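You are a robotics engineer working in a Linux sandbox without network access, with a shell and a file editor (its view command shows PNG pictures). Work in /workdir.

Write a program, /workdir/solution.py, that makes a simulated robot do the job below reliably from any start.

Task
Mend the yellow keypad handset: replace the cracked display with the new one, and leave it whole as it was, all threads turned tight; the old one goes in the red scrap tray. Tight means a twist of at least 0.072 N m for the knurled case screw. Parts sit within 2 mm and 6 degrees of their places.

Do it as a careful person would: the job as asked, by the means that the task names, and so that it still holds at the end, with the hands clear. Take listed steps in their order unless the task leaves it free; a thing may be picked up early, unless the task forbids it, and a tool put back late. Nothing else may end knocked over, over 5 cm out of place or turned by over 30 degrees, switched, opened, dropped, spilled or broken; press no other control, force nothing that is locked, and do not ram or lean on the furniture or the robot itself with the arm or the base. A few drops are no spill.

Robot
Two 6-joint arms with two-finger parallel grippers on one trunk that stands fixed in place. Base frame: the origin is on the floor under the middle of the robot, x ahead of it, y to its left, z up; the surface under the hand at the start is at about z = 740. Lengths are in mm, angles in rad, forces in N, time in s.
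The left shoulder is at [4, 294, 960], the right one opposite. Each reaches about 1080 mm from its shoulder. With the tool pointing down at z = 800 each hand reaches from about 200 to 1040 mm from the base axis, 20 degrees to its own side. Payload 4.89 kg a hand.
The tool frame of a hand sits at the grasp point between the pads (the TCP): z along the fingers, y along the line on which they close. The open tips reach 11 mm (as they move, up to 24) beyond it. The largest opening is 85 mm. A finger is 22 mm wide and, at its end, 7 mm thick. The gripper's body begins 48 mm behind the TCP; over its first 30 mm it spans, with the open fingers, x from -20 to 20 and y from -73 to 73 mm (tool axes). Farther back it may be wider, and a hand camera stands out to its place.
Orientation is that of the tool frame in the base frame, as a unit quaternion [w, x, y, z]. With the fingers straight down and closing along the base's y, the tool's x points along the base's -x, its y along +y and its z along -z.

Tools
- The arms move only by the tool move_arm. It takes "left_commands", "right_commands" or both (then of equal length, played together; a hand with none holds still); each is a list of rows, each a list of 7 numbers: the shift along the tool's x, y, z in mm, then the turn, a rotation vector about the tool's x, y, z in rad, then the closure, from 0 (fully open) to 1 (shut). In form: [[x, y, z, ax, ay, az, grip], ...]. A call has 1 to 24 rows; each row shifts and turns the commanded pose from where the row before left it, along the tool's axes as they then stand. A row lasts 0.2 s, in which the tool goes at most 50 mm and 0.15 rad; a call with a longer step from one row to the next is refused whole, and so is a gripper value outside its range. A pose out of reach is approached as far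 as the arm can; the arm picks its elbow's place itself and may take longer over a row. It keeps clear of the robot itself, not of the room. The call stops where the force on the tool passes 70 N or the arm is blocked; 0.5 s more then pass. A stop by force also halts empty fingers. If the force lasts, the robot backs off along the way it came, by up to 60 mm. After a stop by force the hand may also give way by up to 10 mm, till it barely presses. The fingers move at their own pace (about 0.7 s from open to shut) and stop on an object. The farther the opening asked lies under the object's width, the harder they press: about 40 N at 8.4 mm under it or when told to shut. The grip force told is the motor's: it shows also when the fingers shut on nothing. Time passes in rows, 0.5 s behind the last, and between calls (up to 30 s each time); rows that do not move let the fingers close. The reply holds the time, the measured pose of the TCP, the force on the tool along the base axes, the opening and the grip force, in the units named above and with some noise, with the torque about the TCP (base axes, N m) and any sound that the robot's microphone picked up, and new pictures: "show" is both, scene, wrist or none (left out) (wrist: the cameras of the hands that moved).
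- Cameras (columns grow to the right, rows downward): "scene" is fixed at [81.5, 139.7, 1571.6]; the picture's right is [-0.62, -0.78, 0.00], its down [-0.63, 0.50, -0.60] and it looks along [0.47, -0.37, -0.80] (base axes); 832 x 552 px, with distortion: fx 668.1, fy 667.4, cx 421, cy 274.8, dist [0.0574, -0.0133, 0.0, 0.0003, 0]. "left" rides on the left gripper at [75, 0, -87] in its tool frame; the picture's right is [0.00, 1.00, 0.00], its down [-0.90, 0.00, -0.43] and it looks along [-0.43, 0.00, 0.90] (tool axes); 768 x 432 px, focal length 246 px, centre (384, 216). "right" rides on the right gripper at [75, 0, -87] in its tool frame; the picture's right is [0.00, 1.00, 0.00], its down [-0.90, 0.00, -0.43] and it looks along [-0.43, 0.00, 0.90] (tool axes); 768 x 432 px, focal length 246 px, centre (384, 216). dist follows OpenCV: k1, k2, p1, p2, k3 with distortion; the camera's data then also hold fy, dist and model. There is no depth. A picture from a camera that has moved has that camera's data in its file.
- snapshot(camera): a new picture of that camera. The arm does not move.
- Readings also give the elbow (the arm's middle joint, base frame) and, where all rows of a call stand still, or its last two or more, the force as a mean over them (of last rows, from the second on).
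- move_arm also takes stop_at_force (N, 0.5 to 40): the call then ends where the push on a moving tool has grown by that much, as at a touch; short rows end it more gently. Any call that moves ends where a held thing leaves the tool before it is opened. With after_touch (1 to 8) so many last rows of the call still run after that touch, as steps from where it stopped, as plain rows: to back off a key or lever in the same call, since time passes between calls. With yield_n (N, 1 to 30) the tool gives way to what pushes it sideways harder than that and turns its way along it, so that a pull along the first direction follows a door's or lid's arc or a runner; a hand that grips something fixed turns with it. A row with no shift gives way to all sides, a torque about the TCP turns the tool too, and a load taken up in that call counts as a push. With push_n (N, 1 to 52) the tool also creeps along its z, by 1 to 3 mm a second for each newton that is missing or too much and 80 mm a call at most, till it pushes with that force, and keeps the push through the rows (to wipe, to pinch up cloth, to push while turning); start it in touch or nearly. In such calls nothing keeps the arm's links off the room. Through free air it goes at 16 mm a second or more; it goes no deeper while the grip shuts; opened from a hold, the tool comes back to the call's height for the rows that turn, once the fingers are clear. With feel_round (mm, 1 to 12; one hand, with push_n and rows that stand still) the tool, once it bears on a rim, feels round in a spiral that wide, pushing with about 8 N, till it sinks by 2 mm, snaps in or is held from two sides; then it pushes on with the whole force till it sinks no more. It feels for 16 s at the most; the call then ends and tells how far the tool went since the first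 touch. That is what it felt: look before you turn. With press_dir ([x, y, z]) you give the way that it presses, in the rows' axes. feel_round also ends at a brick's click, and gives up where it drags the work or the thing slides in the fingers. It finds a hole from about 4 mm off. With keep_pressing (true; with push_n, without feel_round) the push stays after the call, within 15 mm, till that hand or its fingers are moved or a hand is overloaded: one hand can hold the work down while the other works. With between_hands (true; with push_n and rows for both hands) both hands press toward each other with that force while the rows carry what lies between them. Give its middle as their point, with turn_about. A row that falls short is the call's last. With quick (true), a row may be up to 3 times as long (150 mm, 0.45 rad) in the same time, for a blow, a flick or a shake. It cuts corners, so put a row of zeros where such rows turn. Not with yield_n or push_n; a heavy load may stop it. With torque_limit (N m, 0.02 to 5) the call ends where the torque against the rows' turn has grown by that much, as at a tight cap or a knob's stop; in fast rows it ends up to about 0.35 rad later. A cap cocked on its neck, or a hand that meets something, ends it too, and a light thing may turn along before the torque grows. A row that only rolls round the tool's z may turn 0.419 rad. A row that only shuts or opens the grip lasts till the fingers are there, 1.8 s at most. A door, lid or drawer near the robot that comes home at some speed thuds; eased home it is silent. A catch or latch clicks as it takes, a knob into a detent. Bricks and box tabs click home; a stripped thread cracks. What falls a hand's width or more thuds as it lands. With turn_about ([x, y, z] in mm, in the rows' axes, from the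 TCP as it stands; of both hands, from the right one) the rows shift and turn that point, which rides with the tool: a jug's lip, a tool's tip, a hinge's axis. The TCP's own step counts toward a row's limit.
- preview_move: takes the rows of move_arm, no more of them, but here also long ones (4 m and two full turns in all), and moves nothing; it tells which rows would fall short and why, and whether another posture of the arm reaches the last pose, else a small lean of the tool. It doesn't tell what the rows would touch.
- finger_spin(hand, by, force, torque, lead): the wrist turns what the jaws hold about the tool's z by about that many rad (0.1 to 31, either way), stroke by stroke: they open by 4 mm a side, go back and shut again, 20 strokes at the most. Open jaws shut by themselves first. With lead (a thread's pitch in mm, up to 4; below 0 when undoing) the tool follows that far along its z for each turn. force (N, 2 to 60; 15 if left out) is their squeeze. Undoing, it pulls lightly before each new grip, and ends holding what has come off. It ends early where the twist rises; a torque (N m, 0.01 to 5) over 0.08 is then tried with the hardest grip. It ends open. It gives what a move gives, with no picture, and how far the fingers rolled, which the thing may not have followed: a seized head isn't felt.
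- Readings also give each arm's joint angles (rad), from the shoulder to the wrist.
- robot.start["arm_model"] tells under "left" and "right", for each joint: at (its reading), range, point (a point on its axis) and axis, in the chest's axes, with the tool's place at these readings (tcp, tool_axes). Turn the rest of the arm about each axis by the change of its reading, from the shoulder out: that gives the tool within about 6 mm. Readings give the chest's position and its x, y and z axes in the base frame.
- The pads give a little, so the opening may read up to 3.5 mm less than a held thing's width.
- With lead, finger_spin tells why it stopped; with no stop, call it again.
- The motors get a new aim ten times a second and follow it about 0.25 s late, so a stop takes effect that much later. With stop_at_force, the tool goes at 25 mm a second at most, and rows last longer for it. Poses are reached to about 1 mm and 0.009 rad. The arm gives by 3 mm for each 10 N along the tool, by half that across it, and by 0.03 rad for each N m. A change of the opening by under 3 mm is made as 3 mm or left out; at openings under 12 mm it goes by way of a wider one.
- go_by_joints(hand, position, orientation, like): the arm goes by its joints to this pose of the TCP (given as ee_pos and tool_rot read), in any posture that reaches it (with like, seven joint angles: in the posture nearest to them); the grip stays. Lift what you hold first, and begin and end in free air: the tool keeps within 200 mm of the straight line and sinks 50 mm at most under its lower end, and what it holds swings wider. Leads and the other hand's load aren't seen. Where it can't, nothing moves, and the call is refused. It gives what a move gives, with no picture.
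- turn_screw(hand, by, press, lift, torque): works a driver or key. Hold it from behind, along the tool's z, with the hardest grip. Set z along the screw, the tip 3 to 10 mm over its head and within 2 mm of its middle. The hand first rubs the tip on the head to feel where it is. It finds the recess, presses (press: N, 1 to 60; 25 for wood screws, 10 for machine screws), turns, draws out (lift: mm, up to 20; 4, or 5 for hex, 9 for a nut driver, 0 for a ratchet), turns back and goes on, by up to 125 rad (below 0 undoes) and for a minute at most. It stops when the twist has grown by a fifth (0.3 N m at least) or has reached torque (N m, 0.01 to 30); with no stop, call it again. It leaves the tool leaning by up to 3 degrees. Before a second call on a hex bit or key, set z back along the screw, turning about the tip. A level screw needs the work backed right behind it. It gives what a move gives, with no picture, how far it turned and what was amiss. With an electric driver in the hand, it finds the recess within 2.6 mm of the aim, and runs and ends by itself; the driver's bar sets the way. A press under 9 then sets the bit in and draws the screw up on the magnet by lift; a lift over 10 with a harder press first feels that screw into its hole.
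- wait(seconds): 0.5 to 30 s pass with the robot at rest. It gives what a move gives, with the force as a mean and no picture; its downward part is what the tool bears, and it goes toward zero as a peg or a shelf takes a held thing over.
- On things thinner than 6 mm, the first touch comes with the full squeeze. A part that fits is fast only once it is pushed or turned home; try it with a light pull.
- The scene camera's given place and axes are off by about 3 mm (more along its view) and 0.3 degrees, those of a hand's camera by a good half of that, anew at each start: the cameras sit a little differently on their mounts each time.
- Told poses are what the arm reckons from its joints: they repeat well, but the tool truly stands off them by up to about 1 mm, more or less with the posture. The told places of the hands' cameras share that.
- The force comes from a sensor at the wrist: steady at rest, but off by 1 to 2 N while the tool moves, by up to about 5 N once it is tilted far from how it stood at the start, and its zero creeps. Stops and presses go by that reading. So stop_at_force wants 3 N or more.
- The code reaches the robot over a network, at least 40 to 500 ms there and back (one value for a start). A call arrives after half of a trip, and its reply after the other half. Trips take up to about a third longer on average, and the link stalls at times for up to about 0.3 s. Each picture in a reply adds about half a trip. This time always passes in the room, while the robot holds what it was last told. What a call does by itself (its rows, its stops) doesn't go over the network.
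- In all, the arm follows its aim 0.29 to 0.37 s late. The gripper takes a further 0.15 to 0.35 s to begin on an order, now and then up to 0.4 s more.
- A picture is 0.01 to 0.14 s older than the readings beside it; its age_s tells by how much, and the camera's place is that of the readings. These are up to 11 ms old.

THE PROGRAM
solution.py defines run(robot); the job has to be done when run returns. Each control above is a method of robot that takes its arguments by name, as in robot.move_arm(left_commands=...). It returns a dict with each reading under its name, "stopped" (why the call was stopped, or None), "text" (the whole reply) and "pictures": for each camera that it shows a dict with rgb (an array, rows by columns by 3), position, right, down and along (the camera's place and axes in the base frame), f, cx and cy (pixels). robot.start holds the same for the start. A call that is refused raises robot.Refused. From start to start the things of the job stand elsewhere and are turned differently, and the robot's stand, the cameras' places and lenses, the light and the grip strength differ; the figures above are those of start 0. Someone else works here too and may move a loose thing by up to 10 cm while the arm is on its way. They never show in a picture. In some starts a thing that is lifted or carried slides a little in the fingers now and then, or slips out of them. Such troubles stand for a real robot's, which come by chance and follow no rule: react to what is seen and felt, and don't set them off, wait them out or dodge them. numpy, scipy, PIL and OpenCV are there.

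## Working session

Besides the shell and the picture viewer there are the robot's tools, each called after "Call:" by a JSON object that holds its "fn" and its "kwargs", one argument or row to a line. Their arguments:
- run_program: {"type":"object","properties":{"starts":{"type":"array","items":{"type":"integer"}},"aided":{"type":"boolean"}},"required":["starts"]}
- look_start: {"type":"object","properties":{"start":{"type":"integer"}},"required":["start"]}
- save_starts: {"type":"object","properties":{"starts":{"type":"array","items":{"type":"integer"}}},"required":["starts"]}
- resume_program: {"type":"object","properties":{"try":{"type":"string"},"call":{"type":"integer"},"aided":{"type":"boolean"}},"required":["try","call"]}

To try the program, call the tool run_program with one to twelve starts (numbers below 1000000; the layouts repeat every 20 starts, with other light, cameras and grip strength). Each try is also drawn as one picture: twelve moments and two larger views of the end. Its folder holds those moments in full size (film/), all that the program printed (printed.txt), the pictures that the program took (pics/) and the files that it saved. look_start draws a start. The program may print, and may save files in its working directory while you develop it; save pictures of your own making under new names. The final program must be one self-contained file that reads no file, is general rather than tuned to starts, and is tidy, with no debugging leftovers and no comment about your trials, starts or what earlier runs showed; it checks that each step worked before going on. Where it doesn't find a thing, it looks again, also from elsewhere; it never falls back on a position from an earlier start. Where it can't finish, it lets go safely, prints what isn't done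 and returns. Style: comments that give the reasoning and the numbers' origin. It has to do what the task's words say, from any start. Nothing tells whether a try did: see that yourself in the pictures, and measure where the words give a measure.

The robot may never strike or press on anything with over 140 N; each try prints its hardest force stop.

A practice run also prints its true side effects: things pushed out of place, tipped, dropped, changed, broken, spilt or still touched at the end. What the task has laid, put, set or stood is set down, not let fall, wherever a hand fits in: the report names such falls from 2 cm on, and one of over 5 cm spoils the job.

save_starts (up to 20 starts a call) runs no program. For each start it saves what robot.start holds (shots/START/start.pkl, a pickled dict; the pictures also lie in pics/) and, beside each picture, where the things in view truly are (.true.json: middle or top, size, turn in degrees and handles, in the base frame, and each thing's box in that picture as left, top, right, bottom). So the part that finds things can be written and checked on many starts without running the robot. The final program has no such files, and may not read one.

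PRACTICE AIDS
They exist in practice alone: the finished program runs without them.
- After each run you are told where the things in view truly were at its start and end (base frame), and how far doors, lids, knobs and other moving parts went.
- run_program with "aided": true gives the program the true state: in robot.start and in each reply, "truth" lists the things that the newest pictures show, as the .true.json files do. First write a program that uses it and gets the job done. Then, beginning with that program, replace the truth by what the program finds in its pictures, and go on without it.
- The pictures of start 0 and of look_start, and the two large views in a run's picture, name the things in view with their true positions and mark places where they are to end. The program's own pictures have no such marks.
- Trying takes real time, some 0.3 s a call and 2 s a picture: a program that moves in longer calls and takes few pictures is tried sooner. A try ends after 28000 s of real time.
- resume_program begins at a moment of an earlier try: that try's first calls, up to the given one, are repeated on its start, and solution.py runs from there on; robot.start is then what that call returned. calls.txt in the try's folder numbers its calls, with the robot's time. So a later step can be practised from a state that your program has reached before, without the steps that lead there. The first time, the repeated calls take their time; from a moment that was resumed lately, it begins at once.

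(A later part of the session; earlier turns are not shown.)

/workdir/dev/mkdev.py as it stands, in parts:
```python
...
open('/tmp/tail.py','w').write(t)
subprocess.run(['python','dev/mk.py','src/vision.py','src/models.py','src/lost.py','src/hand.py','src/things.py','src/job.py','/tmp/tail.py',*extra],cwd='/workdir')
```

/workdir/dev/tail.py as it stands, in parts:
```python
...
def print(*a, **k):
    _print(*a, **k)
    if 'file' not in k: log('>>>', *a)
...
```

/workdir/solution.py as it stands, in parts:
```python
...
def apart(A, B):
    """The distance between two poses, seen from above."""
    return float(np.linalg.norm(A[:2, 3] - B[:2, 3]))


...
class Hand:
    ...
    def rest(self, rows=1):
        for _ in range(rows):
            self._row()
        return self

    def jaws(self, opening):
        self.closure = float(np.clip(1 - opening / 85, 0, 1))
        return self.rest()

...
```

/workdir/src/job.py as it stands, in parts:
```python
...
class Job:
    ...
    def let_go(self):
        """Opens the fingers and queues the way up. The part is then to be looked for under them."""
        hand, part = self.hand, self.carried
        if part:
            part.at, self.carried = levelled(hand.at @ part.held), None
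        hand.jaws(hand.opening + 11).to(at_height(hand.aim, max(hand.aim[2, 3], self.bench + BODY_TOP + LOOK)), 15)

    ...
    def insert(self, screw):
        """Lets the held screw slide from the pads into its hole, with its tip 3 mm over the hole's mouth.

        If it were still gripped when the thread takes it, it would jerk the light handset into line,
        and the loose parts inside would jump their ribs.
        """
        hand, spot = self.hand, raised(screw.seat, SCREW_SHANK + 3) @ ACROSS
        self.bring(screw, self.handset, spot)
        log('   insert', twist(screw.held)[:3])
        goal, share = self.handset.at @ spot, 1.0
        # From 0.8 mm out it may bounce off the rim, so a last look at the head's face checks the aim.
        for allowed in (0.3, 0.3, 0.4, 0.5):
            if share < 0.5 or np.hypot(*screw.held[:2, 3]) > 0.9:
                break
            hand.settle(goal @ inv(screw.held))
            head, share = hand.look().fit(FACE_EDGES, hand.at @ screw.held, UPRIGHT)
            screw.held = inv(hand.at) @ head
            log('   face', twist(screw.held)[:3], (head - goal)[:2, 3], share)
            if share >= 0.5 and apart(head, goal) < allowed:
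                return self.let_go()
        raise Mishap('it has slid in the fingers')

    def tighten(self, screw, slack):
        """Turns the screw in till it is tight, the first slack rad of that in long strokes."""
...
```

View /tmp/m.png

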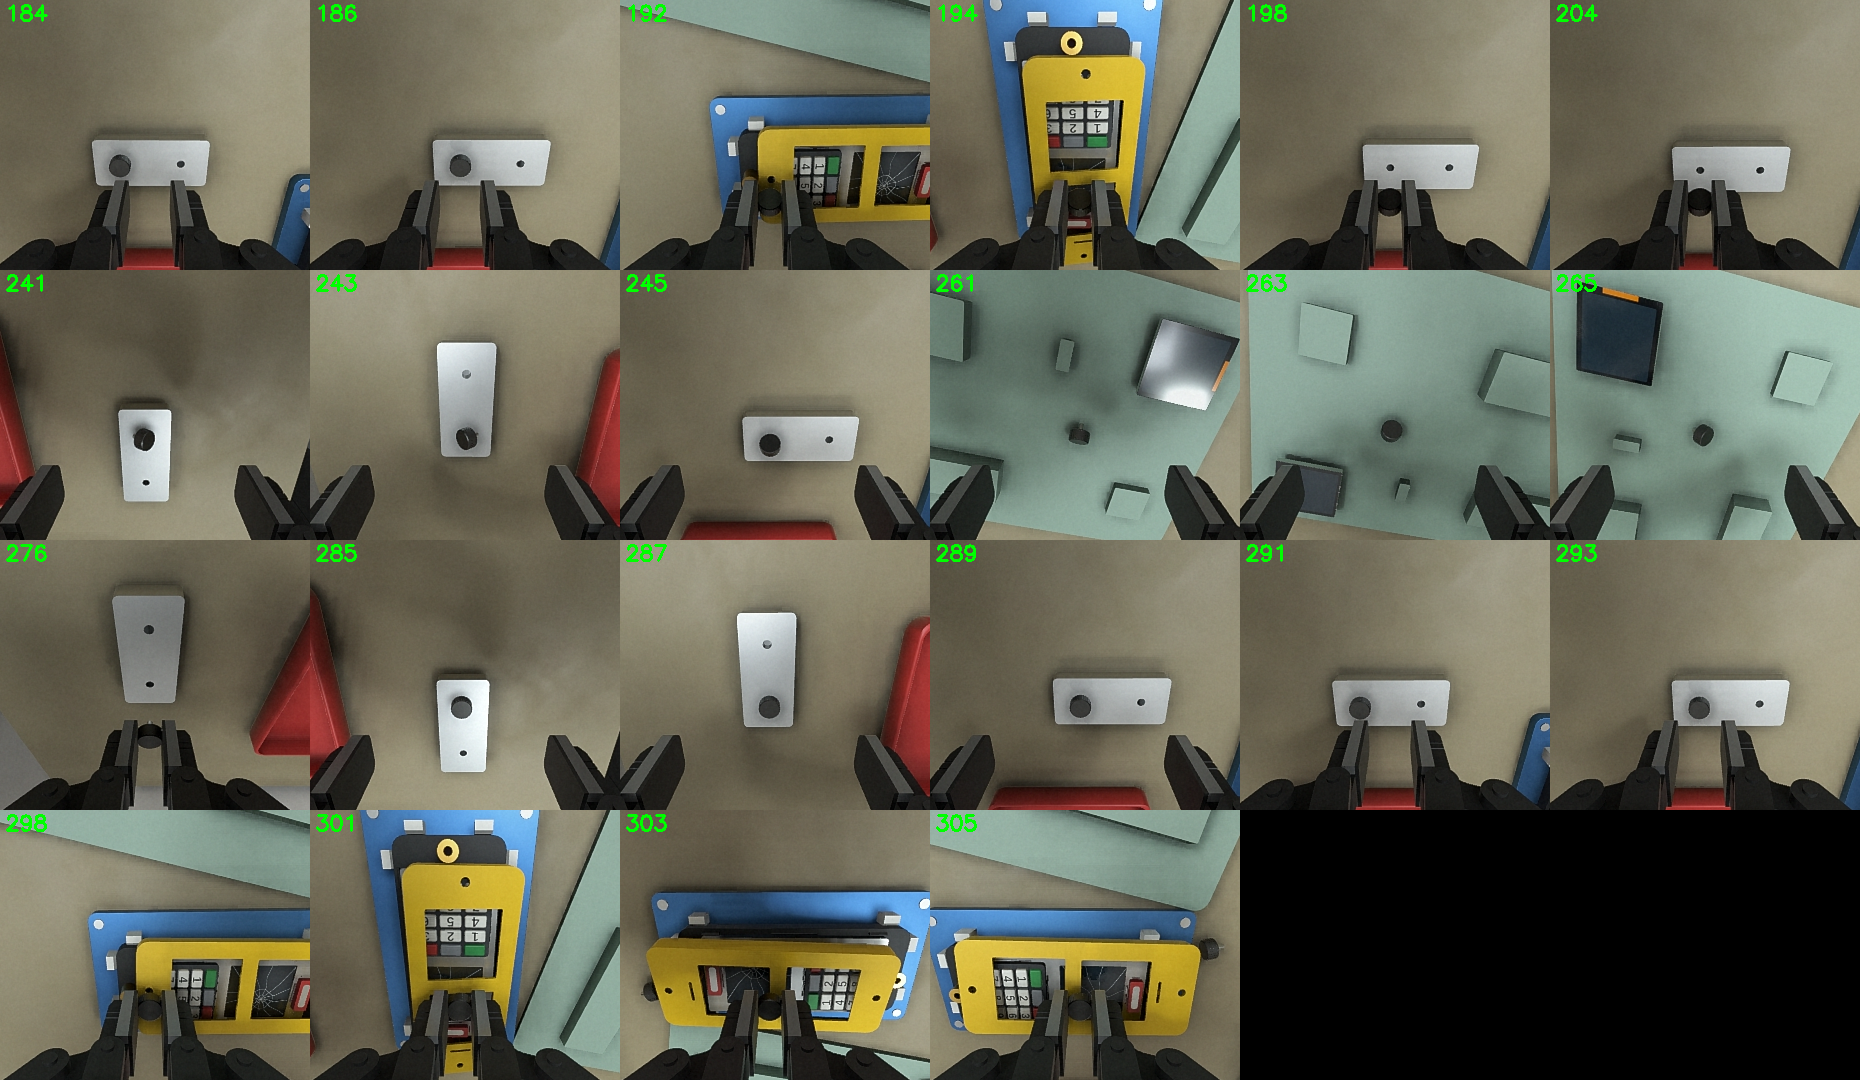

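```bash
cd /workdir && python - <<'E'
import glob,cv2,numpy as np
fs=sorted(glob.glob('/workdir/runs/070_start52/pics/*_right.png'))
fs=[f for f in fs if 98<=int(f.split('/')[-1][:3])<=139]
ims=[]
for f in fs:
    im=cv2.imread(f)[40:310,230:540].copy()
    cv2.putText(im,f.split('/')[-1][:3],(5,20),0,0.7,(0,255,0),2)
    ims.append(im)
while len(ims)%5: ims.append(0*ims[0])
cv2.imwrite('/tmp/m.png',np.vstack([np.hstack(ims[i:i+5]) for i in range(0,len(ims),5)]))
E
python - <<'E'
import json
r=json.loads(open('/workdir/runs/070_start52/trials.txt').readline())
print(r['before']);print(r['after']);print(r['logs'])
E
sed -n 88,125p runs/070_start52/calls.txt | tr '\n' ';'
```

```text
{'display r': [535.0, -210.0, 765.0, 0], 'keypad': [507.0, -210.0, 771.0, 0], 'yellow fr': [535.0, -210.0, 768.0, 0], 'cracked d': [555.0, -210.0, 764.0, 0], 'handset b': [535.0, -210.0, 762.0, 0]}
{'display r': [535.0, -210.0, 765.0, 0], 'keypad': [508.0, -210.0, 771.0, 0], 'earpiece ': [582.0, -209.0, 769.0, 0], 'yellow fr': [547.0, -207.0, 772.0, 8], 'cracked d': [555.0, -210.0, 764.0, 0], 'handset b': [535.0, -210.0, 762.0, 0]}
[['insert', [0.25, -0.14, -25.55]], ['face', [0.0, -0.09, -25.55], [0.18, -0.03], 1.0], ['stands', [-0.99, -0.96, 2.8], 0.16]]
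88 250.2 s snapshot;89 253.7 s move_arm;90 254.1 s snapshot;91 257.4 s move_arm;92 257.8 s snapshot;93 262.1 s move_arm;94 262.5 s snapshot;95 265.7 s move_arm;96 266.1 s snapshot;97 268.2 s move_arm;98 273.1 s move_arm;99 273.4 s snapshot;100 276.8 s move_arm;101 277.3 s snapshot;102 279.7 s move_arm;103 280.2 s snapshot;104 289.2 s move_arm;105 289.6 s snapshot;106 292.9 s move_arm;107 293.4 s snapshot;108 295.9 s move_arm;109 296.2 s snapshot;110 305.6 s move_arm;111 306.0 s snapshot;112 309.2 s move_arm;113 309.6 s snapshot;114 312.1 s move_arm;115 312.5 s snapshot;116 321.6 s move_arm;117 321.9 s snapshot;118 325.2 s move_arm;119 325.6 s snapshot;120 328.2 s move_arm;121 328.6 s snapshot;122 338.4 s move_arm;123 338.9 s snapshot;124 342.1 s move_arm;125 342.6 s snapshot;
```

View /tmp/m.png

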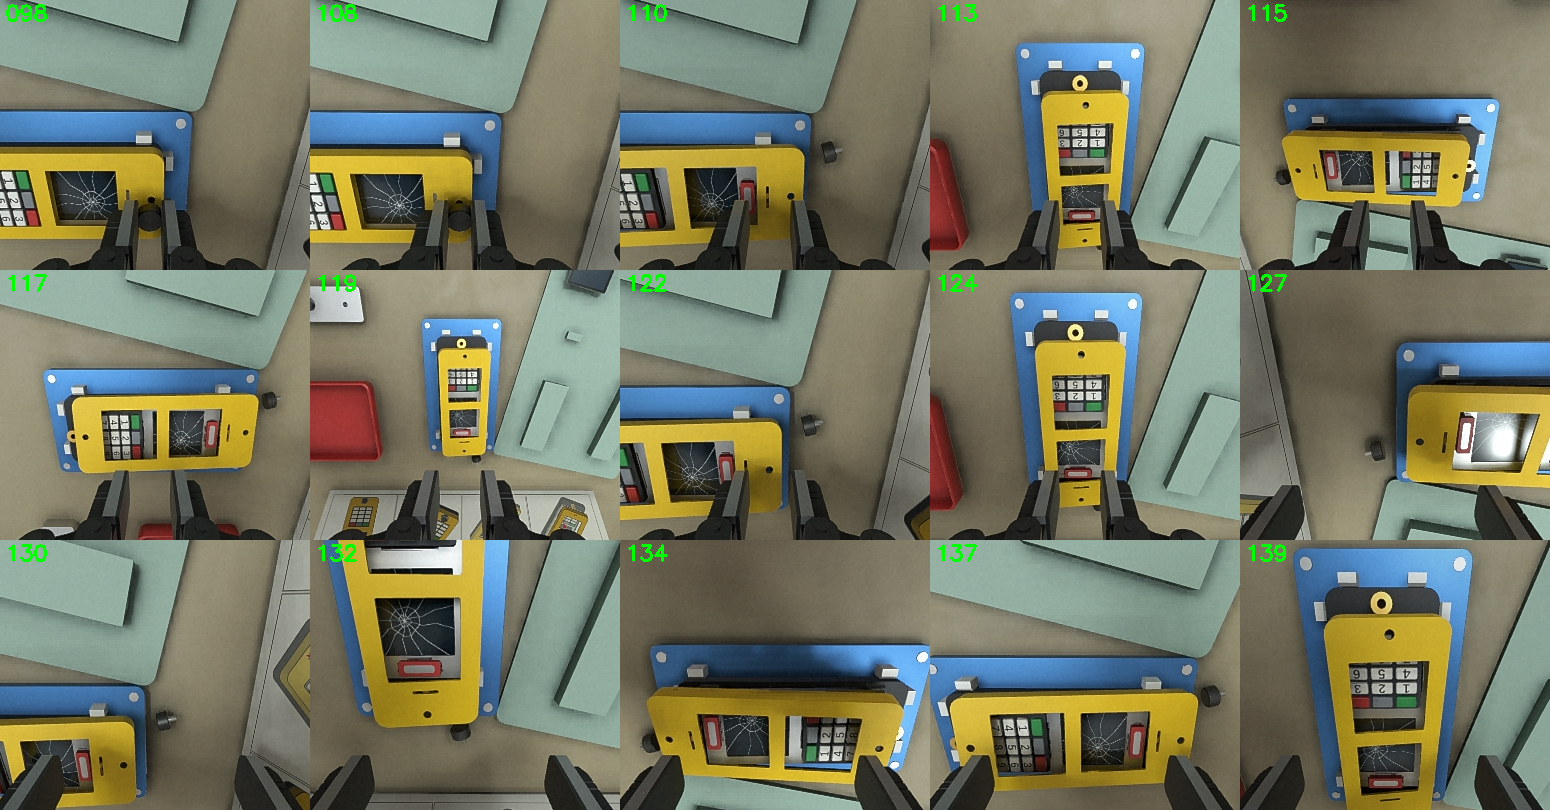

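```bash
cd /workdir && python - <<'E'
p='src/job.py'
s=open(p).read()
old="""            if share >= 0.5 and apart(head, goal) < allowed:
                return self.let_go()
"""
new="""            if share >= 0.5 and apart(head, goal) < allowed:
                # Pads that spring back from the full squeeze could flick it aside, so the squeeze is halved first.
                hand.jaws(screw.width - 1.6).rest()
                return self.let_go()
"""
assert old in s
open(p,'w').write(s.replace(old,new))
E
python dev/mkfinal.py && diff final_060.py solution.py; cp solution.py cand_071.py
```

```text
unused def run
unused in fallen_pose {'ground'}
unused in grips {'usual'}
1557 lines
408a409,410
> # The foot of a held head mirrors the cover and is faint there, but its face stands out all round.
> FACE_EDGES = disc((0, 0, SCREW_HEAD), 13.5, ANY, spacing=0.7)
672c674
<         """Lands the fingertips within 0.35 mm of the goal, seen from above.
---
>         """Lands the fingertips within 0.25 mm of the goal, seen from above.
681c683
<             if apart(self.at @ tips, goal @ tips) < 0.35 + 0.05 * max(k - 5, 0):
---
>             if apart(self.at @ tips, goal @ tips) < 0.25 + 0.05 * max(k - 5, 0):
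1368,1372c1370,1384
<         goal = self.bring(screw, self.handset, raised(screw.seat, SCREW_SHANK + 3) @ ACROSS)
<         if np.hypot(*screw.held[:2, 3]) > 0.9:
<             raise Mishap('it has slid in the fingers')
<         self.hand.settle(goal)
<         self.let_go()
---
>         hand, spot = self.hand, raised(screw.seat, SCREW_SHANK + 3) @ ACROSS
>         self.bring(screw, self.handset, spot)
>         goal, share = self.handset.at @ spot, 1.0
>         # From 0.8 mm out it may bounce off the rim, so a last look at the head's face checks the aim.
>         for allowed in (0.3, 0.3, 0.4, 0.5):
>             if share < 0.5 or np.hypot(*screw.held[:2, 3]) > 0.9:
>                 break
>             hand.settle(goal @ inv(screw.held))
>             head, share = hand.look().fit(FACE_EDGES, hand.at @ screw.held, UPRIGHT)
>             screw.held = inv(hand.at) @ head
>             if share >= 0.5 and apart(head, goal) < allowed:
>                 # Pads that spring back from the full squeeze could flick it aside, so the squeeze is halved first.
>                 hand.jaws(screw.width - 1.6).rest()
>                 return self.let_go()
>         raise Mishap('it has slid in the fingers')
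```

Call:
{"fn": "run_program", "kwargs": {
  "starts": [129,130,131,132,133,134,135,136,137,138,139,140]
}}

```text
start 129: the program ran to its end; ended at 503 s after 234 calls; force stops 0; side effects: none; picture: runs/071_start129/film.png
truly, at the start (base frame, mm): new display middle [489.0, -104.0, 754.0], turned -94.0 degrees; display retainer middle [635.0, -210.0, 765.0], turned -90.0 degrees; keypad middle [607.0, -210.0, 771.0], turned -90.0 degrees; yellow front cover middle [635.0, -210.0, 768.0], turned -90.0 degrees; knurled case screw middle [574.0, -210.0, 774.0], turned -90.0 degrees; knurled case screw middle [696.0, -210.0, 774.0], turned -90.0 degrees; cracked display middle [655.0, -210.0, 764.0], turned -90.0 degrees; red scrap tray top [675.0, -390.0, 744.0], turned -90.0 degrees; screw block middle [535.0, -360.0, 746.0], turned -90.0 degrees; zoom camera middle [570.0, 159.0, 754.0], turned -90.0 degrees; processor shield middle [515.0, 159.0, 754.0], turned -90.0 degrees; spares board middle [593.0, -51.0, 749.0], turned -94.0 degrees; wide camera middle [570.0, 211.0, 754.0], turned -90.0 degrees; vibration motor middle [515.0, 211.0, 755.0], turned -90.0 degrees; module bracket middle [690.0, 159.0, 754.0], turned -90.0 degrees; lens ring middle [625.0, 211.0, 754.0], turned -90.0 degrees
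truly, at the end (base frame, mm): new display middle [655.0, -210.0, 764.0], turned -90.0 degrees; display retainer middle [635.0, -210.0, 765.0], turned -90.0 degrees; keypad middle [607.0, -210.0, 771.0], turned -90.0 degrees; yellow front cover middle [635.0, -210.0, 768.0], turned -90.0 degrees; knurled case screw middle [574.0, -210.0, 774.0], turned -145.0 degrees; knurled case screw middle [696.0, -210.0, 774.0], turned -136.0 degrees; cracked display middle [675.0, -389.0, 746.0], turned -90.0 degrees; red scrap tray top [675.0, -390.0, 744.0], turned -90.0 degrees; handset body middle [635.0, -210.0, 762.0], turned -90.0 degrees; screw block middle [535.0, -360.0, 746.0], turned -90.0 degrees; spares board middle [593.0, -51.0, 749.0], turned -94.0 degrees; red scrap tray middle [675.0, -390.0, 751.0], turned -90.0 degrees; speaker module middle [515.0, 315.0, 755.0], turned -90.0 degrees; charging port module middle [515.0, 263.0, 755.0], turned -90.0 degrees; repair leaflet middle [876.0, -190.0, 873.0], turned -88.0 degrees; vibration motor middle [515.0, 211.0, 755.0], turned -90.0 degrees
done: find and measure the handset
done: find spares board, screw block and scrap tray
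done: take out the case screws
done: lift off cover and retainer
done: put the cracked display in the scrap tray
done: fit the new display
done: put back retainer, keypad and earpiece
done: put back the cover
lower screw: twist 0.093 N m after 33.6 rad
lower screw: head +0.1 mm against before
upper screw: twist 0.115 N m after 32.2 rad
upper screw: head -0.1 mm against before
lower screw: twist 0.105 N m after 1.4 rad
done: turn the case screws tight

start 130: the program ran to its end; ended at 555 s after 256 calls; force stops 0; side effects: none; picture: runs/071_start130/film.png
truly, at the start (base frame, mm): new display middle [500.0, -164.0, 754.0], turned -87.0 degrees; display retainer middle [635.0, -260.0, 765.0], turned -90.0 degrees; keypad middle [607.0, -260.0, 771.0], turned -90.0 degrees; yellow front cover middle [635.0, -260.0, 768.0], turned -90.0 degrees; knurled case screw middle [574.0, -260.0, 774.0], turned -90.0 degrees; knurled case screw middle [696.0, -260.0, 774.0], turned -90.0 degrees; cracked display middle [655.0, -260.0, 764.0], turned -90.0 degrees; red scrap tray top [675.0, -440.0, 744.0], turned -90.0 degrees; zoom camera middle [570.0, 109.0, 754.0], turned -90.0 degrees; processor shield middle [515.0, 109.0, 754.0], turned -90.0 degrees; spares board middle [597.0, -99.0, 749.0], turned -87.0 degrees; wide camera middle [570.0, 161.0, 754.0], turned -90.0 degrees; module bracket middle [690.0, 109.0, 754.0], turned -90.0 degrees; vibration motor middle [515.0, 161.0, 755.0], turned -90.0 degrees; lens ring middle [625.0, 161.0, 754.0], turned -90.0 degrees; module parts board middle [610.0, 187.0, 748.0], turned -90.0 degrees
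truly, at the end (base frame, mm): new display middle [655.0, -260.0, 764.0], turned -90.0 degrees; display retainer middle [635.0, -260.0, 765.0], turned -90.0 degrees; keypad middle [607.0, -260.0, 771.0], turned -90.0 degrees; yellow front cover middle [635.0, -260.0, 768.0], turned -90.0 degrees; knurled case screw middle [574.0, -260.0, 774.0], turned -127.0 degrees; knurled case screw middle [696.0, -260.0, 774.0], turned -126.0 degrees; cracked display middle [674.0, -440.0, 746.0], turned -90.0 degrees; red scrap tray top [675.0, -440.0, 744.0], turned -90.0 degrees; handset body middle [635.0, -260.0, 762.0], turned -90.0 degrees; screw block middle [536.0, -410.0, 746.0], turned -89.0 degrees; spares board middle [597.0, -99.0, 749.0], turned -87.0 degrees; red scrap tray middle [675.0, -440.0, 751.0], turned -90.0 degrees; speaker module middle [515.0, 265.0, 755.0], turned -90.0 degrees; repair leaflet middle [881.0, -244.0, 873.0], turned -93.0 degrees; charging port module middle [515.0, 213.0, 755.0], turned -90.0 degrees; radio shield middle [570.0, 265.0, 754.0], turned -90.0 degrees
done: find and measure the handset
done: find spares board, screw block and scrap tray
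done: take out the case screws
done: lift off cover and retainer
done: put the cracked display in the scrap tray
done: fit the new display
retainer: stopped in row 7 (right hand): the held thing left the tool; the commanded pose is now the measured one
done: put back retainer, keypad and earpiece
done: put back the cover
lower screw: twist 0.107 N m after 32.2 rad
lower screw: head -0.1 mm against before
upper screw: twist 0.099 N m after 32.2 rad
upper screw: head -0.1 mm against before
lower screw: twist 0.100 N m after 1.0 rad
done: turn the case screws tight

start 131: the program ran to its end; ended at 765 s after 365 calls; force stops 0; side effects: none; picture: runs/071_start131/film.png
truly, at the start (base frame, mm): new display middle [491.0, -106.0, 754.0], turned -93.0 degrees; display retainer middle [635.0, -210.0, 765.0], turned -90.0 degrees; keypad middle [607.0, -210.0, 771.0], turned -90.0 degrees; yellow front cover middle [635.0, -210.0, 768.0], turned -90.0 degrees; knurled case screw middle [574.0, -210.0, 774.0], turned -90.0 degrees; knurled case screw middle [696.0, -210.0, 774.0], turned -90.0 degrees; cracked display middle [655.0, -210.0, 764.0], turned -90.0 degrees; red scrap tray top [675.0, -390.0, 744.0], turned -90.0 degrees; screw block middle [535.0, -360.0, 746.0], turned -90.0 degrees; spares board middle [593.0, -50.0, 749.0], turned -93.0 degrees; zoom camera middle [570.0, 159.0, 754.0], turned -90.0 degrees; processor shield middle [515.0, 159.0, 754.0], turned -90.0 degrees; module bracket middle [690.0, 159.0, 754.0], turned -90.0 degrees; handset body middle [635.0, -210.0, 762.0], turned -90.0 degrees; wide camera middle [570.0, 211.0, 754.0], turned -90.0 degrees; vibration motor middle [515.0, 211.0, 755.0],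 turned -90.0 degrees
truly, at the end (base frame, mm): new display middle [655.0, -210.0, 764.0], turned -90.0 degrees; display retainer middle [635.0, -210.0, 765.0], turned -91.0 degrees; keypad middle [607.0, -210.0, 771.0], turned -90.0 degrees; yellow front cover middle [635.0, -210.0, 768.0], turned -90.0 degrees; knurled case screw middle [574.0, -210.0, 774.0], turned -73.0 degrees; knurled case screw middle [696.0, -210.0, 774.0], turned -129.0 degrees; cracked display middle [675.0, -390.0, 746.0], turned -90.0 degrees; red scrap tray top [675.0, -390.0, 744.0], turned -90.0 degrees; handset body middle [635.0, -210.0, 762.0], turned -90.0 degrees; screw block middle [535.0, -360.0, 746.0], turned -90.0 degrees; spares board middle [593.0, -50.0, 749.0], turned -93.0 degrees; red scrap tray middle [675.0, -390.0, 751.0], turned -90.0 degrees; speaker module middle [515.0, 315.0, 755.0], turned -90.0 degrees; charging port module middle [515.0, 263.0, 755.0], turned -90.0 degrees; repair leaflet middle [871.0, -283.0, 873.0], turned -89.0 degrees; vibration motor middle [515.0, 211.0, 755.0], turned -90.0 degrees
done: find and measure the handset
done: find spares board, screw block and scrap tray
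done: take out the case screws
done: lift off cover and retainer
done: put the cracked display in the scrap tray
done: fit the new display
done: put back retainer, keypad and earpiece
done: put back the cover
lower screw: twist 0.094 N m after 30.8 rad
lower screw: head +0.2 mm against before
something is out of its seat: the handset is opened again
lower screw: twist 0.094 N m after 32.5 rad
lower screw: head -0.2 mm against before
upper screw: twist 0.111 N m after 32.2 rad
upper screw: head -0.1 mm against before
lower screw: twist 0.105 N m after 1.4 rad
done: turn the case screws tight

start 132: the program ran to its end; ended at 620 s after 266 calls; force stops 0; side effects: none; picture: runs/071_start132/film.png
truly, at the start (base frame, mm): new display middle [397.0, -70.0, 754.0], turned -103.0 degrees; display retainer middle [535.0, -210.0, 765.0], turned -90.0 degrees; keypad middle [507.0, -210.0, 771.0], turned -90.0 degrees; yellow front cover middle [535.0, -210.0, 768.0], turned -90.0 degrees; knurled case screw middle [474.0, -210.0, 774.0], turned -90.0 degrees; knurled case screw middle [596.0, -210.0, 774.0], turned -90.0 degrees; cracked display middle [555.0, -210.0, 764.0], turned -90.0 degrees; red scrap tray top [575.0, -390.0, 744.0], turned -90.0 degrees; screw block middle [435.0, -360.0, 746.0], turned -90.0 degrees; module bracket middle [590.0, 159.0, 754.0], turned -90.0 degrees; spares board middle [508.0, -35.0, 749.0], turned -103.0 degrees; zoom camera middle [470.0, 159.0, 754.0], turned -90.0 degrees; lens ring middle [525.0, 211.0, 754.0], turned -90.0 degrees; processor shield middle [415.0, 159.0, 754.0], turned -90.0 degrees; wide camera middle [470.0, 211.0, 754.0], turned -90.0 degrees; camera bezel middle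 [590.0, 237.0, 754.0], turned -90.0 degrees
truly, at the end (base frame, mm): new display middle [555.0, -210.0, 764.0], turned -90.0 degrees; display retainer middle [535.0, -210.0, 765.0], turned -90.0 degrees; keypad middle [507.0, -210.0, 771.0], turned -90.0 degrees; yellow front cover middle [536.0, -210.0, 768.0], turned -90.0 degrees; knurled case screw middle [474.0, -210.0, 774.0], turned -143.0 degrees; knurled case screw middle [596.0, -210.0, 774.0], turned -142.0 degrees; cracked display middle [575.0, -390.0, 746.0], turned -90.0 degrees; red scrap tray top [575.0, -390.0, 744.0], turned -90.0 degrees; handset body middle [535.0, -210.0, 762.0], turned -90.0 degrees; screw block middle [436.0, -360.0, 746.0], turned -90.0 degrees; spares board middle [508.0, -35.0, 749.0], turned -103.0 degrees; red scrap tray middle [575.0, -390.0, 751.0], turned -90.0 degrees; radio shield middle [470.0, 315.0, 754.0], turned -90.0 degrees; speaker module middle [415.0, 315.0, 755.0], turned -90.0 degrees; sim holder middle [470.0, 263.0, 754.0], turned -90.0 degrees; charging port module middle [415.0, 263.0, 755.0], turned -90.0 degrees
done: find and measure the handset
done: find spares board, screw block and scrap tray
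done: take out the case screws
done: lift off cover and retainer
done: put the cracked display in the scrap tray
done: fit the new display
done: put back retainer, keypad and earpiece
done: put back the cover
lower screw: it has slid in the fingers
lower screw: twist 0.097 N m after 32.2 rad
lower screw: head -0.3 mm against before
upper screw: twist 0.097 N m after 32.2 rad
upper screw: head -0.1 mm against before
lower screw: twist 0.120 N m after 1.4 rad
done: turn the case screws tight

start 133: the program ran to its end; ended at 573 s after 238 calls; force stops 0; side effects: none; picture: runs/071_start133/film.png
truly, at the start (base frame, mm): new display middle [485.0, -80.0, 754.0], turned -92.0 degrees; display retainer middle [635.0, -210.0, 765.0], turned -90.0 degrees; keypad middle [607.0, -210.0, 771.0], turned -90.0 degrees; yellow front cover middle [635.0, -210.0, 768.0], turned -90.0 degrees; knurled case screw middle [574.0, -210.0, 774.0], turned -90.0 degrees; knurled case screw middle [696.0, -210.0, 774.0], turned -90.0 degrees; cracked display middle [655.0, -210.0, 764.0], turned -90.0 degrees; red scrap tray top [675.0, -390.0, 744.0], turned -90.0 degrees; zoom camera middle [570.0, 159.0, 754.0], turned -90.0 degrees; processor shield middle [515.0, 159.0, 754.0], turned -90.0 degrees; module bracket middle [690.0, 159.0, 754.0], turned -90.0 degrees; spares board middle [587.0, -23.0, 749.0], turned -92.0 degrees; wide camera middle [570.0, 211.0, 754.0], turned -90.0 degrees; lens ring middle [625.0, 211.0, 754.0], turned -90.0 degrees; screw block middle [535.0, -360.0, 746.0], turned -90.0 degrees; vibration motor middle [515.0, 211.0, 755.0], turned -90.0 degrees
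truly, at the end (base frame, mm): new display middle [655.0, -210.0, 764.0], turned -90.0 degrees; display retainer middle [635.0, -210.0, 765.0], turned -90.0 degrees; keypad middle [607.0, -210.0, 771.0], turned -90.0 degrees; yellow front cover middle [635.0, -210.0, 768.0], turned -90.0 degrees; knurled case screw middle [574.0, -210.0, 774.0], turned -145.0 degrees; knurled case screw middle [696.0, -210.0, 774.0], turned -131.0 degrees; cracked display middle [675.0, -390.0, 746.0], turned -90.0 degrees; red scrap tray top [675.0, -390.0, 744.0], turned -90.0 degrees; handset body middle [635.0, -210.0, 762.0], turned -90.0 degrees; screw block middle [535.0, -360.0, 746.0], turned -90.0 degrees; spares board middle [587.0, -23.0, 749.0], turned -92.0 degrees; red scrap tray middle [675.0, -390.0, 751.0], turned -90.0 degrees; speaker module middle [515.0, 315.0, 755.0], turned -90.0 degrees; repair leaflet middle [868.0, -152.0, 873.0], turned -86.0 degrees; charging port module middle [515.0, 263.0, 755.0], turned -90.0 degrees; vibration motor middle [515.0, 211.0, 755.0], turned -90.0 degrees
done: find and measure the handset
done: find spares board, screw block and scrap tray
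done: take out the case screws
done: lift off cover and retainer
done: put the cracked display in the scrap tray
done: fit the new display
done: put back retainer, keypad and earpiece
done: put back the cover
lower screw: twist 0.107 N m after 32.5 rad
lower screw: head +0.1 mm against before
upper screw: twist 0.121 N m after 32.2 rad
upper screw: head +0.1 mm against before
lower screw: twist 0.115 N m after 1.4 rad
done: turn the case screws tight

start 134: the program ran to its end; ended at 592 s after 243 calls; force stops 0; side effects: none; picture: runs/071_start134/film.png
truly, at the start (base frame, mm): new display middle [611.0, -93.0, 754.0], turned -95.0 degrees; display retainer middle [735.0, -210.0, 765.0], turned -90.0 degrees; keypad middle [707.0, -210.0, 771.0], turned -90.0 degrees; yellow front cover middle [735.0, -210.0, 768.0], turned -90.0 degrees; knurled case screw middle [674.0, -210.0, 774.0], turned -90.0 degrees; knurled case screw middle [796.0, -210.0, 774.0], turned -90.0 degrees; cracked display middle [755.0, -210.0, 764.0], turned -90.0 degrees; red scrap tray top [775.0, -390.0, 744.0], turned -90.0 degrees; screw block middle [635.0, -360.0, 746.0], turned -90.0 degrees; processor shield middle [615.0, 159.0, 754.0], turned -90.0 degrees; zoom camera middle [670.0, 159.0, 754.0], turned -90.0 degrees; red scrap tray middle [775.0, -390.0, 751.0], turned -90.0 degrees; vibration motor middle [615.0, 211.0, 755.0], turned -90.0 degrees; spares board middle [715.0, -42.0, 749.0], turned -95.0 degrees; wide camera middle [670.0, 211.0, 754.0], turned -90.0 degrees; handset body middle [735.0, -210.0, 762.0], turned -90.0 degrees
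truly, at the end (base frame, mm): new display middle [755.0, -210.0, 764.0], turned -90.0 degrees; display retainer middle [735.0, -210.0, 765.0], turned -90.0 degrees; keypad middle [707.0, -210.0, 771.0], turned -90.0 degrees; yellow front cover middle [735.0, -210.0, 768.0], turned -90.0 degrees; knurled case screw middle [674.0, -210.0, 774.0], turned -137.0 degrees; knurled case screw middle [796.0, -210.0, 774.0], turned -136.0 degrees; cracked display middle [775.0, -390.0, 746.0], turned -90.0 degrees; red scrap tray top [775.0, -390.0, 744.0], turned -90.0 degrees; handset body middle [735.0, -210.0, 762.0], turned -90.0 degrees; screw block middle [635.0, -360.0, 746.0], turned -90.0 degrees; spares board middle [715.0, -42.0, 749.0], turned -95.0 degrees; red scrap tray middle [775.0, -390.0, 751.0], turned -90.0 degrees; repair leaflet middle [990.0, -157.0, 873.0], turned -92.0 degrees; speaker module middle [615.0, 315.0, 755.0], turned -90.0 degrees; charging port module middle [615.0, 263.0, 755.0], turned -90.0 degrees; vibration motor middle [615.0, 211.0, 755.0], turned -90.0 degrees
done: find and measure the handset
done: find spares board, screw block and scrap tray
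done: take out the case screws
done: lift off cover and retainer
done: put the cracked display in the scrap tray
done: fit the new display
done: put back retainer, keypad and earpiece
done: put back the cover
lower screw: twist 0.114 N m after 32.2 rad
lower screw: head +0.1 mm against before
upper screw: twist 0.107 N m after 32.2 rad
upper screw: head -0.1 mm against before
lower screw: twist 0.107 N m after 1.0 rad
done: turn the case screws tight

start 135: the program ran to its end; ended at 560 s after 272 calls; force stops 0; side effects: none; picture: runs/071_start135/film.png
truly, at the start (base frame, mm): new display middle [573.0, -112.0, 754.0], turned -78.0 degrees; display retainer middle [685.0, -210.0, 765.0], turned -90.0 degrees; keypad middle [657.0, -210.0, 771.0], turned -90.0 degrees; yellow front cover middle [685.0, -210.0, 768.0], turned -90.0 degrees; knurled case screw middle [624.0, -210.0, 774.0], turned -90.0 degrees; knurled case screw middle [746.0, -210.0, 774.0], turned -90.0 degrees; cracked display middle [705.0, -210.0, 764.0], turned -90.0 degrees; red scrap tray top [725.0, -390.0, 744.0], turned -90.0 degrees; processor shield middle [565.0, 159.0, 754.0], turned -90.0 degrees; zoom camera middle [620.0, 159.0, 754.0], turned -90.0 degrees; vibration motor middle [565.0, 211.0, 755.0], turned -90.0 degrees; wide camera middle [620.0, 211.0, 754.0], turned -90.0 degrees; lens ring middle [675.0, 211.0, 754.0], turned -90.0 degrees; spares board middle [658.0, -33.0, 749.0], turned -78.0 degrees; charging port module middle [565.0, 263.0, 755.0], turned -90.0 degrees; screw block middle [585.0, -360.0, 746.0], turned -90.0 degrees
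truly, at the end (base frame, mm): new display middle [705.0, -210.0, 764.0], turned -90.0 degrees; display retainer middle [685.0, -210.0, 765.0], turned -90.0 degrees; keypad middle [657.0, -210.0, 771.0], turned -90.0 degrees; yellow front cover middle [685.0, -210.0, 768.0], turned -90.0 degrees; knurled case screw middle [624.0, -210.0, 774.0], turned -150.0 degrees; knurled case screw middle [746.0, -210.0, 774.0], turned -133.0 degrees; cracked display middle [725.0, -390.0, 746.0], turned -90.0 degrees; red scrap tray top [725.0, -390.0, 744.0], turned -90.0 degrees; handset body middle [685.0, -210.0, 762.0], turned -90.0 degrees; screw block middle [585.0, -360.0, 746.0], turned -90.0 degrees; spares board middle [658.0, -33.0, 749.0], turned -78.0 degrees; red scrap tray middle [725.0, -390.0, 751.0], turned -90.0 degrees; speaker module middle [565.0, 315.0, 755.0], turned -90.0 degrees; repair leaflet middle [939.0, -210.0, 873.0], turned -90.0 degrees; charging port module middle [565.0, 263.0, 755.0], turned -90.0 degrees; vibration motor middle [565.0, 211.0, 755.0], turned -90.0 degrees
done: find and measure the handset
done: find spares board, screw block and scrap tray
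done: take out the case screws
done: lift off cover and retainer
done: put the cracked display in the scrap tray
done: fit the new display
done: put back retainer, keypad and earpiece
done: put back the cover
lower screw: twist 0.129 N m after 32.2 rad
lower screw: head -0.1 mm against before
upper screw: twist 0.132 N m after 32.2 rad
upper screw: head +0.1 mm against before
lower screw: twist 0.098 N m after 1.0 rad
done: turn the case screws tight

start 136: the program ran to its end; ended at 599 s after 243 calls; force stops 0; side effects: none; picture: runs/071_start136/film.png
truly, at the start (base frame, mm): new display middle [428.0, -109.0, 754.0], turned -82.0 degrees; display retainer middle [535.0, -210.0, 765.0], turned -90.0 degrees; keypad middle [507.0, -210.0, 771.0], turned -90.0 degrees; yellow front cover middle [535.0, -210.0, 768.0], turned -90.0 degrees; knurled case screw middle [474.0, -210.0, 774.0], turned -90.0 degrees; knurled case screw middle [596.0, -210.0, 774.0], turned -90.0 degrees; cracked display middle [555.0, -210.0, 764.0], turned -90.0 degrees; red scrap tray top [575.0, -390.0, 744.0], turned -90.0 degrees; screw block middle [435.0, -360.0, 746.0], turned -90.0 degrees; module bracket middle [590.0, 159.0, 754.0], turned -90.0 degrees; spares board middle [518.0, -35.0, 749.0], turned -82.0 degrees; zoom camera middle [470.0, 159.0, 754.0], turned -90.0 degrees; lens ring middle [525.0, 211.0, 754.0], turned -90.0 degrees; camera bezel middle [590.0, 237.0, 754.0], turned -90.0 degrees; red scrap tray middle [575.0, -390.0, 751.0], turned -90.0 degrees; wide camera middle [470.0, 211.0, 754.0], turned -90.0 degrees
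truly, at the end (base frame, mm): new display middle [555.0, -210.0, 764.0], turned -90.0 degrees; display retainer middle [535.0, -210.0, 765.0], turned -90.0 degrees; keypad middle [507.0, -209.0, 771.0], turned -90.0 degrees; yellow front cover middle [535.0, -210.0, 768.0], turned -90.0 degrees; knurled case screw middle [474.0, -210.0, 774.0], turned -143.0 degrees; knurled case screw middle [596.0, -210.0, 774.0], turned -138.0 degrees; cracked display middle [575.0, -390.0, 746.0], turned -90.0 degrees; red scrap tray top [575.0, -390.0, 744.0], turned -90.0 degrees; handset body middle [535.0, -210.0, 762.0], turned -90.0 degrees; screw block middle [435.0, -360.0, 746.0], turned -90.0 degrees; spares board middle [518.0, -35.0, 749.0], turned -82.0 degrees; red scrap tray middle [575.0, -390.0, 751.0], turned -90.0 degrees; radio shield middle [470.0, 315.0, 754.0], turned -90.0 degrees; speaker module middle [415.0, 315.0, 755.0], turned -90.0 degrees; sim holder middle [470.0, 263.0, 754.0], turned -90.0 degrees; charging port module middle [415.0, 263.0, 755.0], turned -90.0 degrees
done: find and measure the handset
done: find spares board, screw block and scrap tray
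done: take out the case screws
done: lift off cover and retainer
done: put the cracked display in the scrap tray
done: fit the new display
done: put back retainer, keypad and earpiece
done: put back the cover
lower screw: twist 0.098 N m after 32.2 rad
lower screw: head +0.2 mm against before
upper screw: twist 0.102 N m after 32.2 rad
upper screw: head -0.2 mm against before
lower screw: twist 0.098 N m after 1.4 rad
done: turn the case screws tight

start 137: the program ran to its end; ended at 570 s after 247 calls; force stops 0; side effects: none; picture: runs/071_start137/film.png
truly, at the start (base frame, mm): new display middle [514.0, -107.0, 754.0], turned -78.0 degrees; display retainer middle [635.0, -210.0, 765.0], turned -90.0 degrees; keypad middle [607.0, -210.0, 771.0], turned -90.0 degrees; yellow front cover middle [635.0, -210.0, 768.0], turned -90.0 degrees; knurled case screw middle [574.0, -210.0, 774.0], turned -90.0 degrees; knurled case screw middle [696.0, -210.0, 774.0], turned -90.0 degrees; cracked display middle [655.0, -210.0, 764.0], turned -90.0 degrees; red scrap tray top [675.0, -390.0, 744.0], turned -90.0 degrees; spares board middle [599.0, -28.0, 749.0], turned -78.0 degrees; module bracket middle [690.0, 159.0, 754.0], turned -90.0 degrees; zoom camera middle [570.0, 159.0, 754.0], turned -90.0 degrees; lens ring middle [625.0, 211.0, 754.0], turned -90.0 degrees; processor shield middle [515.0, 159.0, 754.0], turned -90.0 degrees; wide camera middle [570.0, 211.0, 754.0], turned -90.0 degrees; camera bezel middle [690.0, 237.0, 754.0], turned -90.0 degrees; module parts board middle [610.0, 237.0, 748.0], turned -90.0 degrees
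truly, at the end (base frame, mm): new display middle [655.0, -210.0, 764.0], turned -90.0 degrees; display retainer middle [635.0, -210.0, 765.0], turned -90.0 degrees; keypad middle [607.0, -210.0, 771.0], turned -90.0 degrees; yellow front cover middle [635.0, -210.0, 768.0], turned -90.0 degrees; knurled case screw middle [574.0, -210.0, 774.0], turned -143.0 degrees; knurled case screw middle [696.0, -210.0, 774.0], turned -140.0 degrees; cracked display middle [675.0, -390.0, 746.0], turned -90.0 degrees; red scrap tray top [675.0, -390.0, 744.0], turned -90.0 degrees; handset body middle [635.0, -210.0, 762.0], turned -90.0 degrees; screw block middle [535.0, -360.0, 746.0], turned -90.0 degrees; spares board middle [599.0, -28.0, 749.0], turned -78.0 degrees; red scrap tray middle [675.0, -390.0, 751.0], turned -90.0 degrees; speaker module middle [515.0, 315.0, 755.0], turned -90.0 degrees; charging port module middle [515.0, 263.0, 755.0], turned -90.0 degrees; vibration motor middle [515.0, 211.0, 755.0], turned -90.0 degrees; repair leaflet middle [881.0, -259.0, 873.0], turned -90.0 degrees
done: find and measure the handset
done: find spares board, screw block and scrap tray
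done: take out the case screws
done: lift off cover and retainer
done: put the cracked display in the scrap tray
done: fit the new display
done: put back retainer, keypad and earpiece
done: put back the cover
lower screw: twist 0.106 N m after 32.5 rad
lower screw: head -0.0 mm against before
upper screw: twist 0.096 N m after 32.2 rad
upper screw: head -0.1 mm against before
lower screw: twist 0.115 N m after 1.4 rad
done: turn the case screws tight

start 138: the program ran to its end; ended at 614 s after 238 calls; force stops 0; side effects: none; picture: runs/071_start138/film.png
truly, at the start (base frame, mm): new display middle [525.0, -96.0, 754.0], turned -81.0 degrees; display retainer middle [635.0, -210.0, 765.0], turned -90.0 degrees; keypad middle [607.0, -210.0, 771.0], turned -90.0 degrees; yellow front cover middle [635.0, -210.0, 768.0], turned -90.0 degrees; knurled case screw middle [574.0, -210.0, 774.0], turned -90.0 degrees; knurled case screw middle [696.0, -210.0, 774.0], turned -90.0 degrees; cracked display middle [655.0, -210.0, 764.0], turned -90.0 degrees; red scrap tray top [675.0, -390.0, 744.0], turned -90.0 degrees; module bracket middle [690.0, 159.0, 754.0], turned -90.0 degrees; zoom camera middle [570.0, 159.0, 754.0], turned -90.0 degrees; lens ring middle [625.0, 211.0, 754.0], turned -90.0 degrees; wide camera middle [570.0, 211.0, 754.0], turned -90.0 degrees; camera bezel middle [690.0, 237.0, 754.0], turned -90.0 degrees; processor shield middle [515.0, 159.0, 754.0], turned -90.0 degrees; spares board middle [614.0, -21.0, 749.0], turned -81.0 degrees; module parts board middle [610.0, 237.0, 748.0], turned -90.0 degrees
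truly, at the end (base frame, mm): new display middle [655.0, -210.0, 764.0], turned -90.0 degrees; display retainer middle [635.0, -210.0, 765.0], turned -90.0 degrees; keypad middle [607.0, -209.0, 771.0], turned -90.0 degrees; yellow front cover middle [635.0, -210.0, 768.0], turned -91.0 degrees; knurled case screw middle [574.0, -210.0, 774.0], turned -140.0 degrees; knurled case screw middle [696.0, -210.0, 774.0], turned -134.0 degrees; cracked display middle [675.0, -390.0, 746.0], turned -90.0 degrees; red scrap tray top [675.0, -390.0, 744.0], turned -90.0 degrees; handset body middle [635.0, -210.0, 762.0], turned -90.0 degrees; screw block middle [535.0, -360.0, 746.0], turned -90.0 degrees; spares board middle [614.0, -21.0, 749.0], turned -81.0 degrees; red scrap tray middle [675.0, -390.0, 751.0], turned -90.0 degrees; speaker module middle [515.0, 315.0, 755.0], turned -90.0 degrees; charging port module middle [515.0, 263.0, 755.0], turned -90.0 degrees; vibration motor middle [515.0, 211.0, 755.0], turned -90.0 degrees; radio shield middle [570.0, 315.0, 754.0], turned -90.0 degrees
done: find and measure the handset
done: find spares board, screw block and scrap tray
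done: take out the case screws
done: lift off cover and retainer
done: put the cracked display in the scrap tray
done: fit the new display
done: put back retainer, keypad and earpiece
done: put back the cover
lower screw: twist 0.124 N m after 32.5 rad
lower screw: head -0.0 mm against before
upper screw: twist 0.111 N m after 32.2 rad
upper screw: head +0.1 mm against before
lower screw: twist 0.092 N m after 1.0 rad
done: turn the case screws tight

start 139: the program ran to its end; ended at 561 s after 235 calls; force stops 0; side effects: none; picture: runs/071_start139/film.png
truly, at the start (base frame, mm): new display middle [551.0, -115.0, 754.0], turned -92.0 degrees; display retainer middle [685.0, -260.0, 765.0], turned -90.0 degrees; keypad middle [657.0, -260.0, 771.0], turned -90.0 degrees; yellow front cover middle [685.0, -260.0, 768.0], turned -90.0 degrees; knurled case screw middle [624.0, -260.0, 774.0], turned -90.0 degrees; knurled case screw middle [746.0, -260.0, 774.0], turned -90.0 degrees; cracked display middle [705.0, -260.0, 764.0], turned -90.0 degrees; red scrap tray top [725.0, -440.0, 744.0], turned -90.0 degrees; processor shield middle [565.0, 109.0, 754.0], turned -90.0 degrees; zoom camera middle [620.0, 109.0, 754.0], turned -90.0 degrees; spares board middle [653.0, -58.0, 749.0], turned -92.0 degrees; vibration motor middle [565.0, 161.0, 755.0], turned -90.0 degrees; wide camera middle [620.0, 161.0, 754.0], turned -90.0 degrees; screw block middle [585.0, -410.0, 746.0], turned -90.0 degrees; lens ring middle [675.0, 161.0, 754.0], turned -90.0 degrees; module bracket middle [740.0, 109.0, 754.0], turned -90.0 degrees
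truly, at the end (base frame, mm): new display middle [705.0, -260.0, 764.0], turned -90.0 degrees; display retainer middle [685.0, -260.0, 765.0], turned -91.0 degrees; keypad middle [657.0, -260.0, 771.0], turned -91.0 degrees; yellow front cover middle [685.0, -260.0, 768.0], turned -90.0 degrees; knurled case screw middle [624.0, -260.0, 774.0], turned -127.0 degrees; knurled case screw middle [746.0, -260.0, 774.0], turned -124.0 degrees; cracked display middle [725.0, -440.0, 746.0], turned -90.0 degrees; red scrap tray top [725.0, -440.0, 744.0], turned -90.0 degrees; handset body middle [685.0, -260.0, 762.0], turned -90.0 degrees; screw block middle [585.0, -410.0, 746.0], turned -90.0 degrees; red scrap tray middle [725.0, -440.0, 751.0], turned -90.0 degrees; spares board middle [653.0, -58.0, 749.0], turned -92.0 degrees; speaker module middle [565.0, 265.0, 755.0], turned -90.0 degrees; repair leaflet middle [938.0, -221.0, 873.0], turned -93.0 degrees; charging port module middle [565.0, 213.0, 755.0], turned -90.0 degrees; radio shield middle [620.0, 265.0, 754.0], turned -90.0 degrees
done: find and measure the handset
done: find spares board, screw block and scrap tray
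done: take out the case screws
done: lift off cover and retainer
done: put the cracked display in the scrap tray
done: fit the new display
done: put back retainer, keypad and earpiece
done: put back the cover
lower screw: twist 0.098 N m after 32.2 rad
lower screw: head -0.3 mm against before
upper screw: twist 0.107 N m after 32.2 rad
upper screw: head -0.2 mm against before
lower screw: twist 0.115 N m after 1.4 rad
done: turn the case screws tight

start 140: the program ran to its end; ended at 597 s after 259 calls; force stops 0; side effects: none; picture: runs/071_start140/film.png
truly, at the start (base frame, mm): new display middle [428.0, -62.0, 754.0], turned -87.0 degrees; display retainer middle [535.0, -210.0, 765.0], turned -90.0 degrees; keypad middle [507.0, -210.0, 771.0], turned -90.0 degrees; yellow front cover middle [535.0, -210.0, 768.0], turned -90.0 degrees; knurled case screw middle [474.0, -210.0, 774.0], turned -90.0 degrees; knurled case screw middle [596.0, -210.0, 774.0], turned -90.0 degrees; cracked display middle [555.0, -210.0, 764.0], turned -90.0 degrees; red scrap tray top [575.0, -390.0, 744.0], turned -90.0 degrees; screw block middle [435.0, -360.0, 746.0], turned -90.0 degrees; spares board middle [524.0, 3.0, 749.0], turned -87.0 degrees; module bracket middle [590.0, 159.0, 754.0], turned -90.0 degrees; zoom camera middle [470.0, 159.0, 754.0], turned -90.0 degrees; lens ring middle [525.0, 211.0, 754.0], turned -90.0 degrees; processor shield middle [415.0, 159.0, 754.0], turned -90.0 degrees; wide camera middle [470.0, 211.0, 754.0], turned -90.0 degrees; camera bezel middle [590.0, 237.0, 754.0], turned -90.0 degrees
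truly, at the end (base frame, mm): new display middle [555.0, -210.0, 764.0], turned -90.0 degrees; display retainer middle [535.0, -210.0, 765.0], turned -90.0 degrees; keypad middle [507.0, -210.0, 771.0], turned -90.0 degrees; yellow front cover middle [535.0, -210.0, 768.0], turned -90.0 degrees; knurled case screw middle [474.0, -210.0, 774.0], turned -145.0 degrees; knurled case screw middle [596.0, -210.0, 774.0], turned -139.0 degrees; cracked display middle [576.0, -390.0, 746.0], turned -90.0 degrees; red scrap tray top [575.0, -390.0, 744.0], turned -90.0 degrees; handset body middle [535.0, -210.0, 762.0], turned -90.0 degrees; screw block middle [435.0, -360.0, 746.0], turned -90.0 degrees; red scrap tray middle [575.0, -390.0, 751.0], turned -90.0 degrees; spares board middle [524.0, 3.0, 749.0], turned -87.0 degrees; radio shield middle [470.0, 315.0, 754.0], turned -90.0 degrees; speaker module middle [415.0, 315.0, 755.0], turned -90.0 degrees; sim holder middle [470.0, 263.0, 754.0], turned -90.0 degrees; charging port module middle [415.0, 263.0, 755.0], turned -90.0 degrees
done: find and measure the handset
done: find spares board, screw block and scrap tray
done: take out the case screws
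done: lift off cover and retainer
cracked display: stopped in row 8 (right hand): the held thing left the tool; the commanded pose is now the measured one
done: put the cracked display in the scrap tray
done: fit the new display
done: put back retainer, keypad and earpiece
done: put back the cover
lower screw: twist 0.097 N m after 32.5 rad
lower screw: head -0.1 mm against before
upper screw: twist 0.092 N m after 32.2 rad
upper screw: head -0.2 mm against before
lower screw: twist 0.095 N m after 1.4 rad
done: turn the case screws tight
```

```bash
cd /workdir && python - <<'E'
import glob,cv2,numpy as np
ims=[]
for s in range(129,141):
    fs=sorted(glob.glob(f'/workdir/runs/071_start{s}/pics/*_right.png'))
    im=cv2.imread(fs[-2])[20:300,190:580].copy()
    cv2.putText(im,str(s),(5,20),0,0.7,(0,255,0),2)
    ims.append(im)
cv2.imwrite('/tmp/ends.png',np.vstack([np.hstack(ims[i:i+4]) for i in range(0,12,4)]))
fs=sorted(glob.glob('/workdir/runs/071_start131/pics/*_right.png'))
print([f.split('/')[-1][:3] for f in fs])
E
```

```text
['000', '004', '007', '009', '011', '018', '021', '043', '053', '055', '077', '086', '088', '096', '102', '104', '110', '115', '118', '123', '129', '131', '137', '142', '144', '150', '156', '158', '160', '162', '169', '174', '176', '178', '184', '197', '202', '204', '228', '230', '248', '256', '258', '264', '269', '271', '278', '283', '285', '287', '293', '299', '301', '303', '305', '311', '316', '322', '324', '326', '331', '333', '335', '363', '365', '367', '373', '375', '377', '404', '406']
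```

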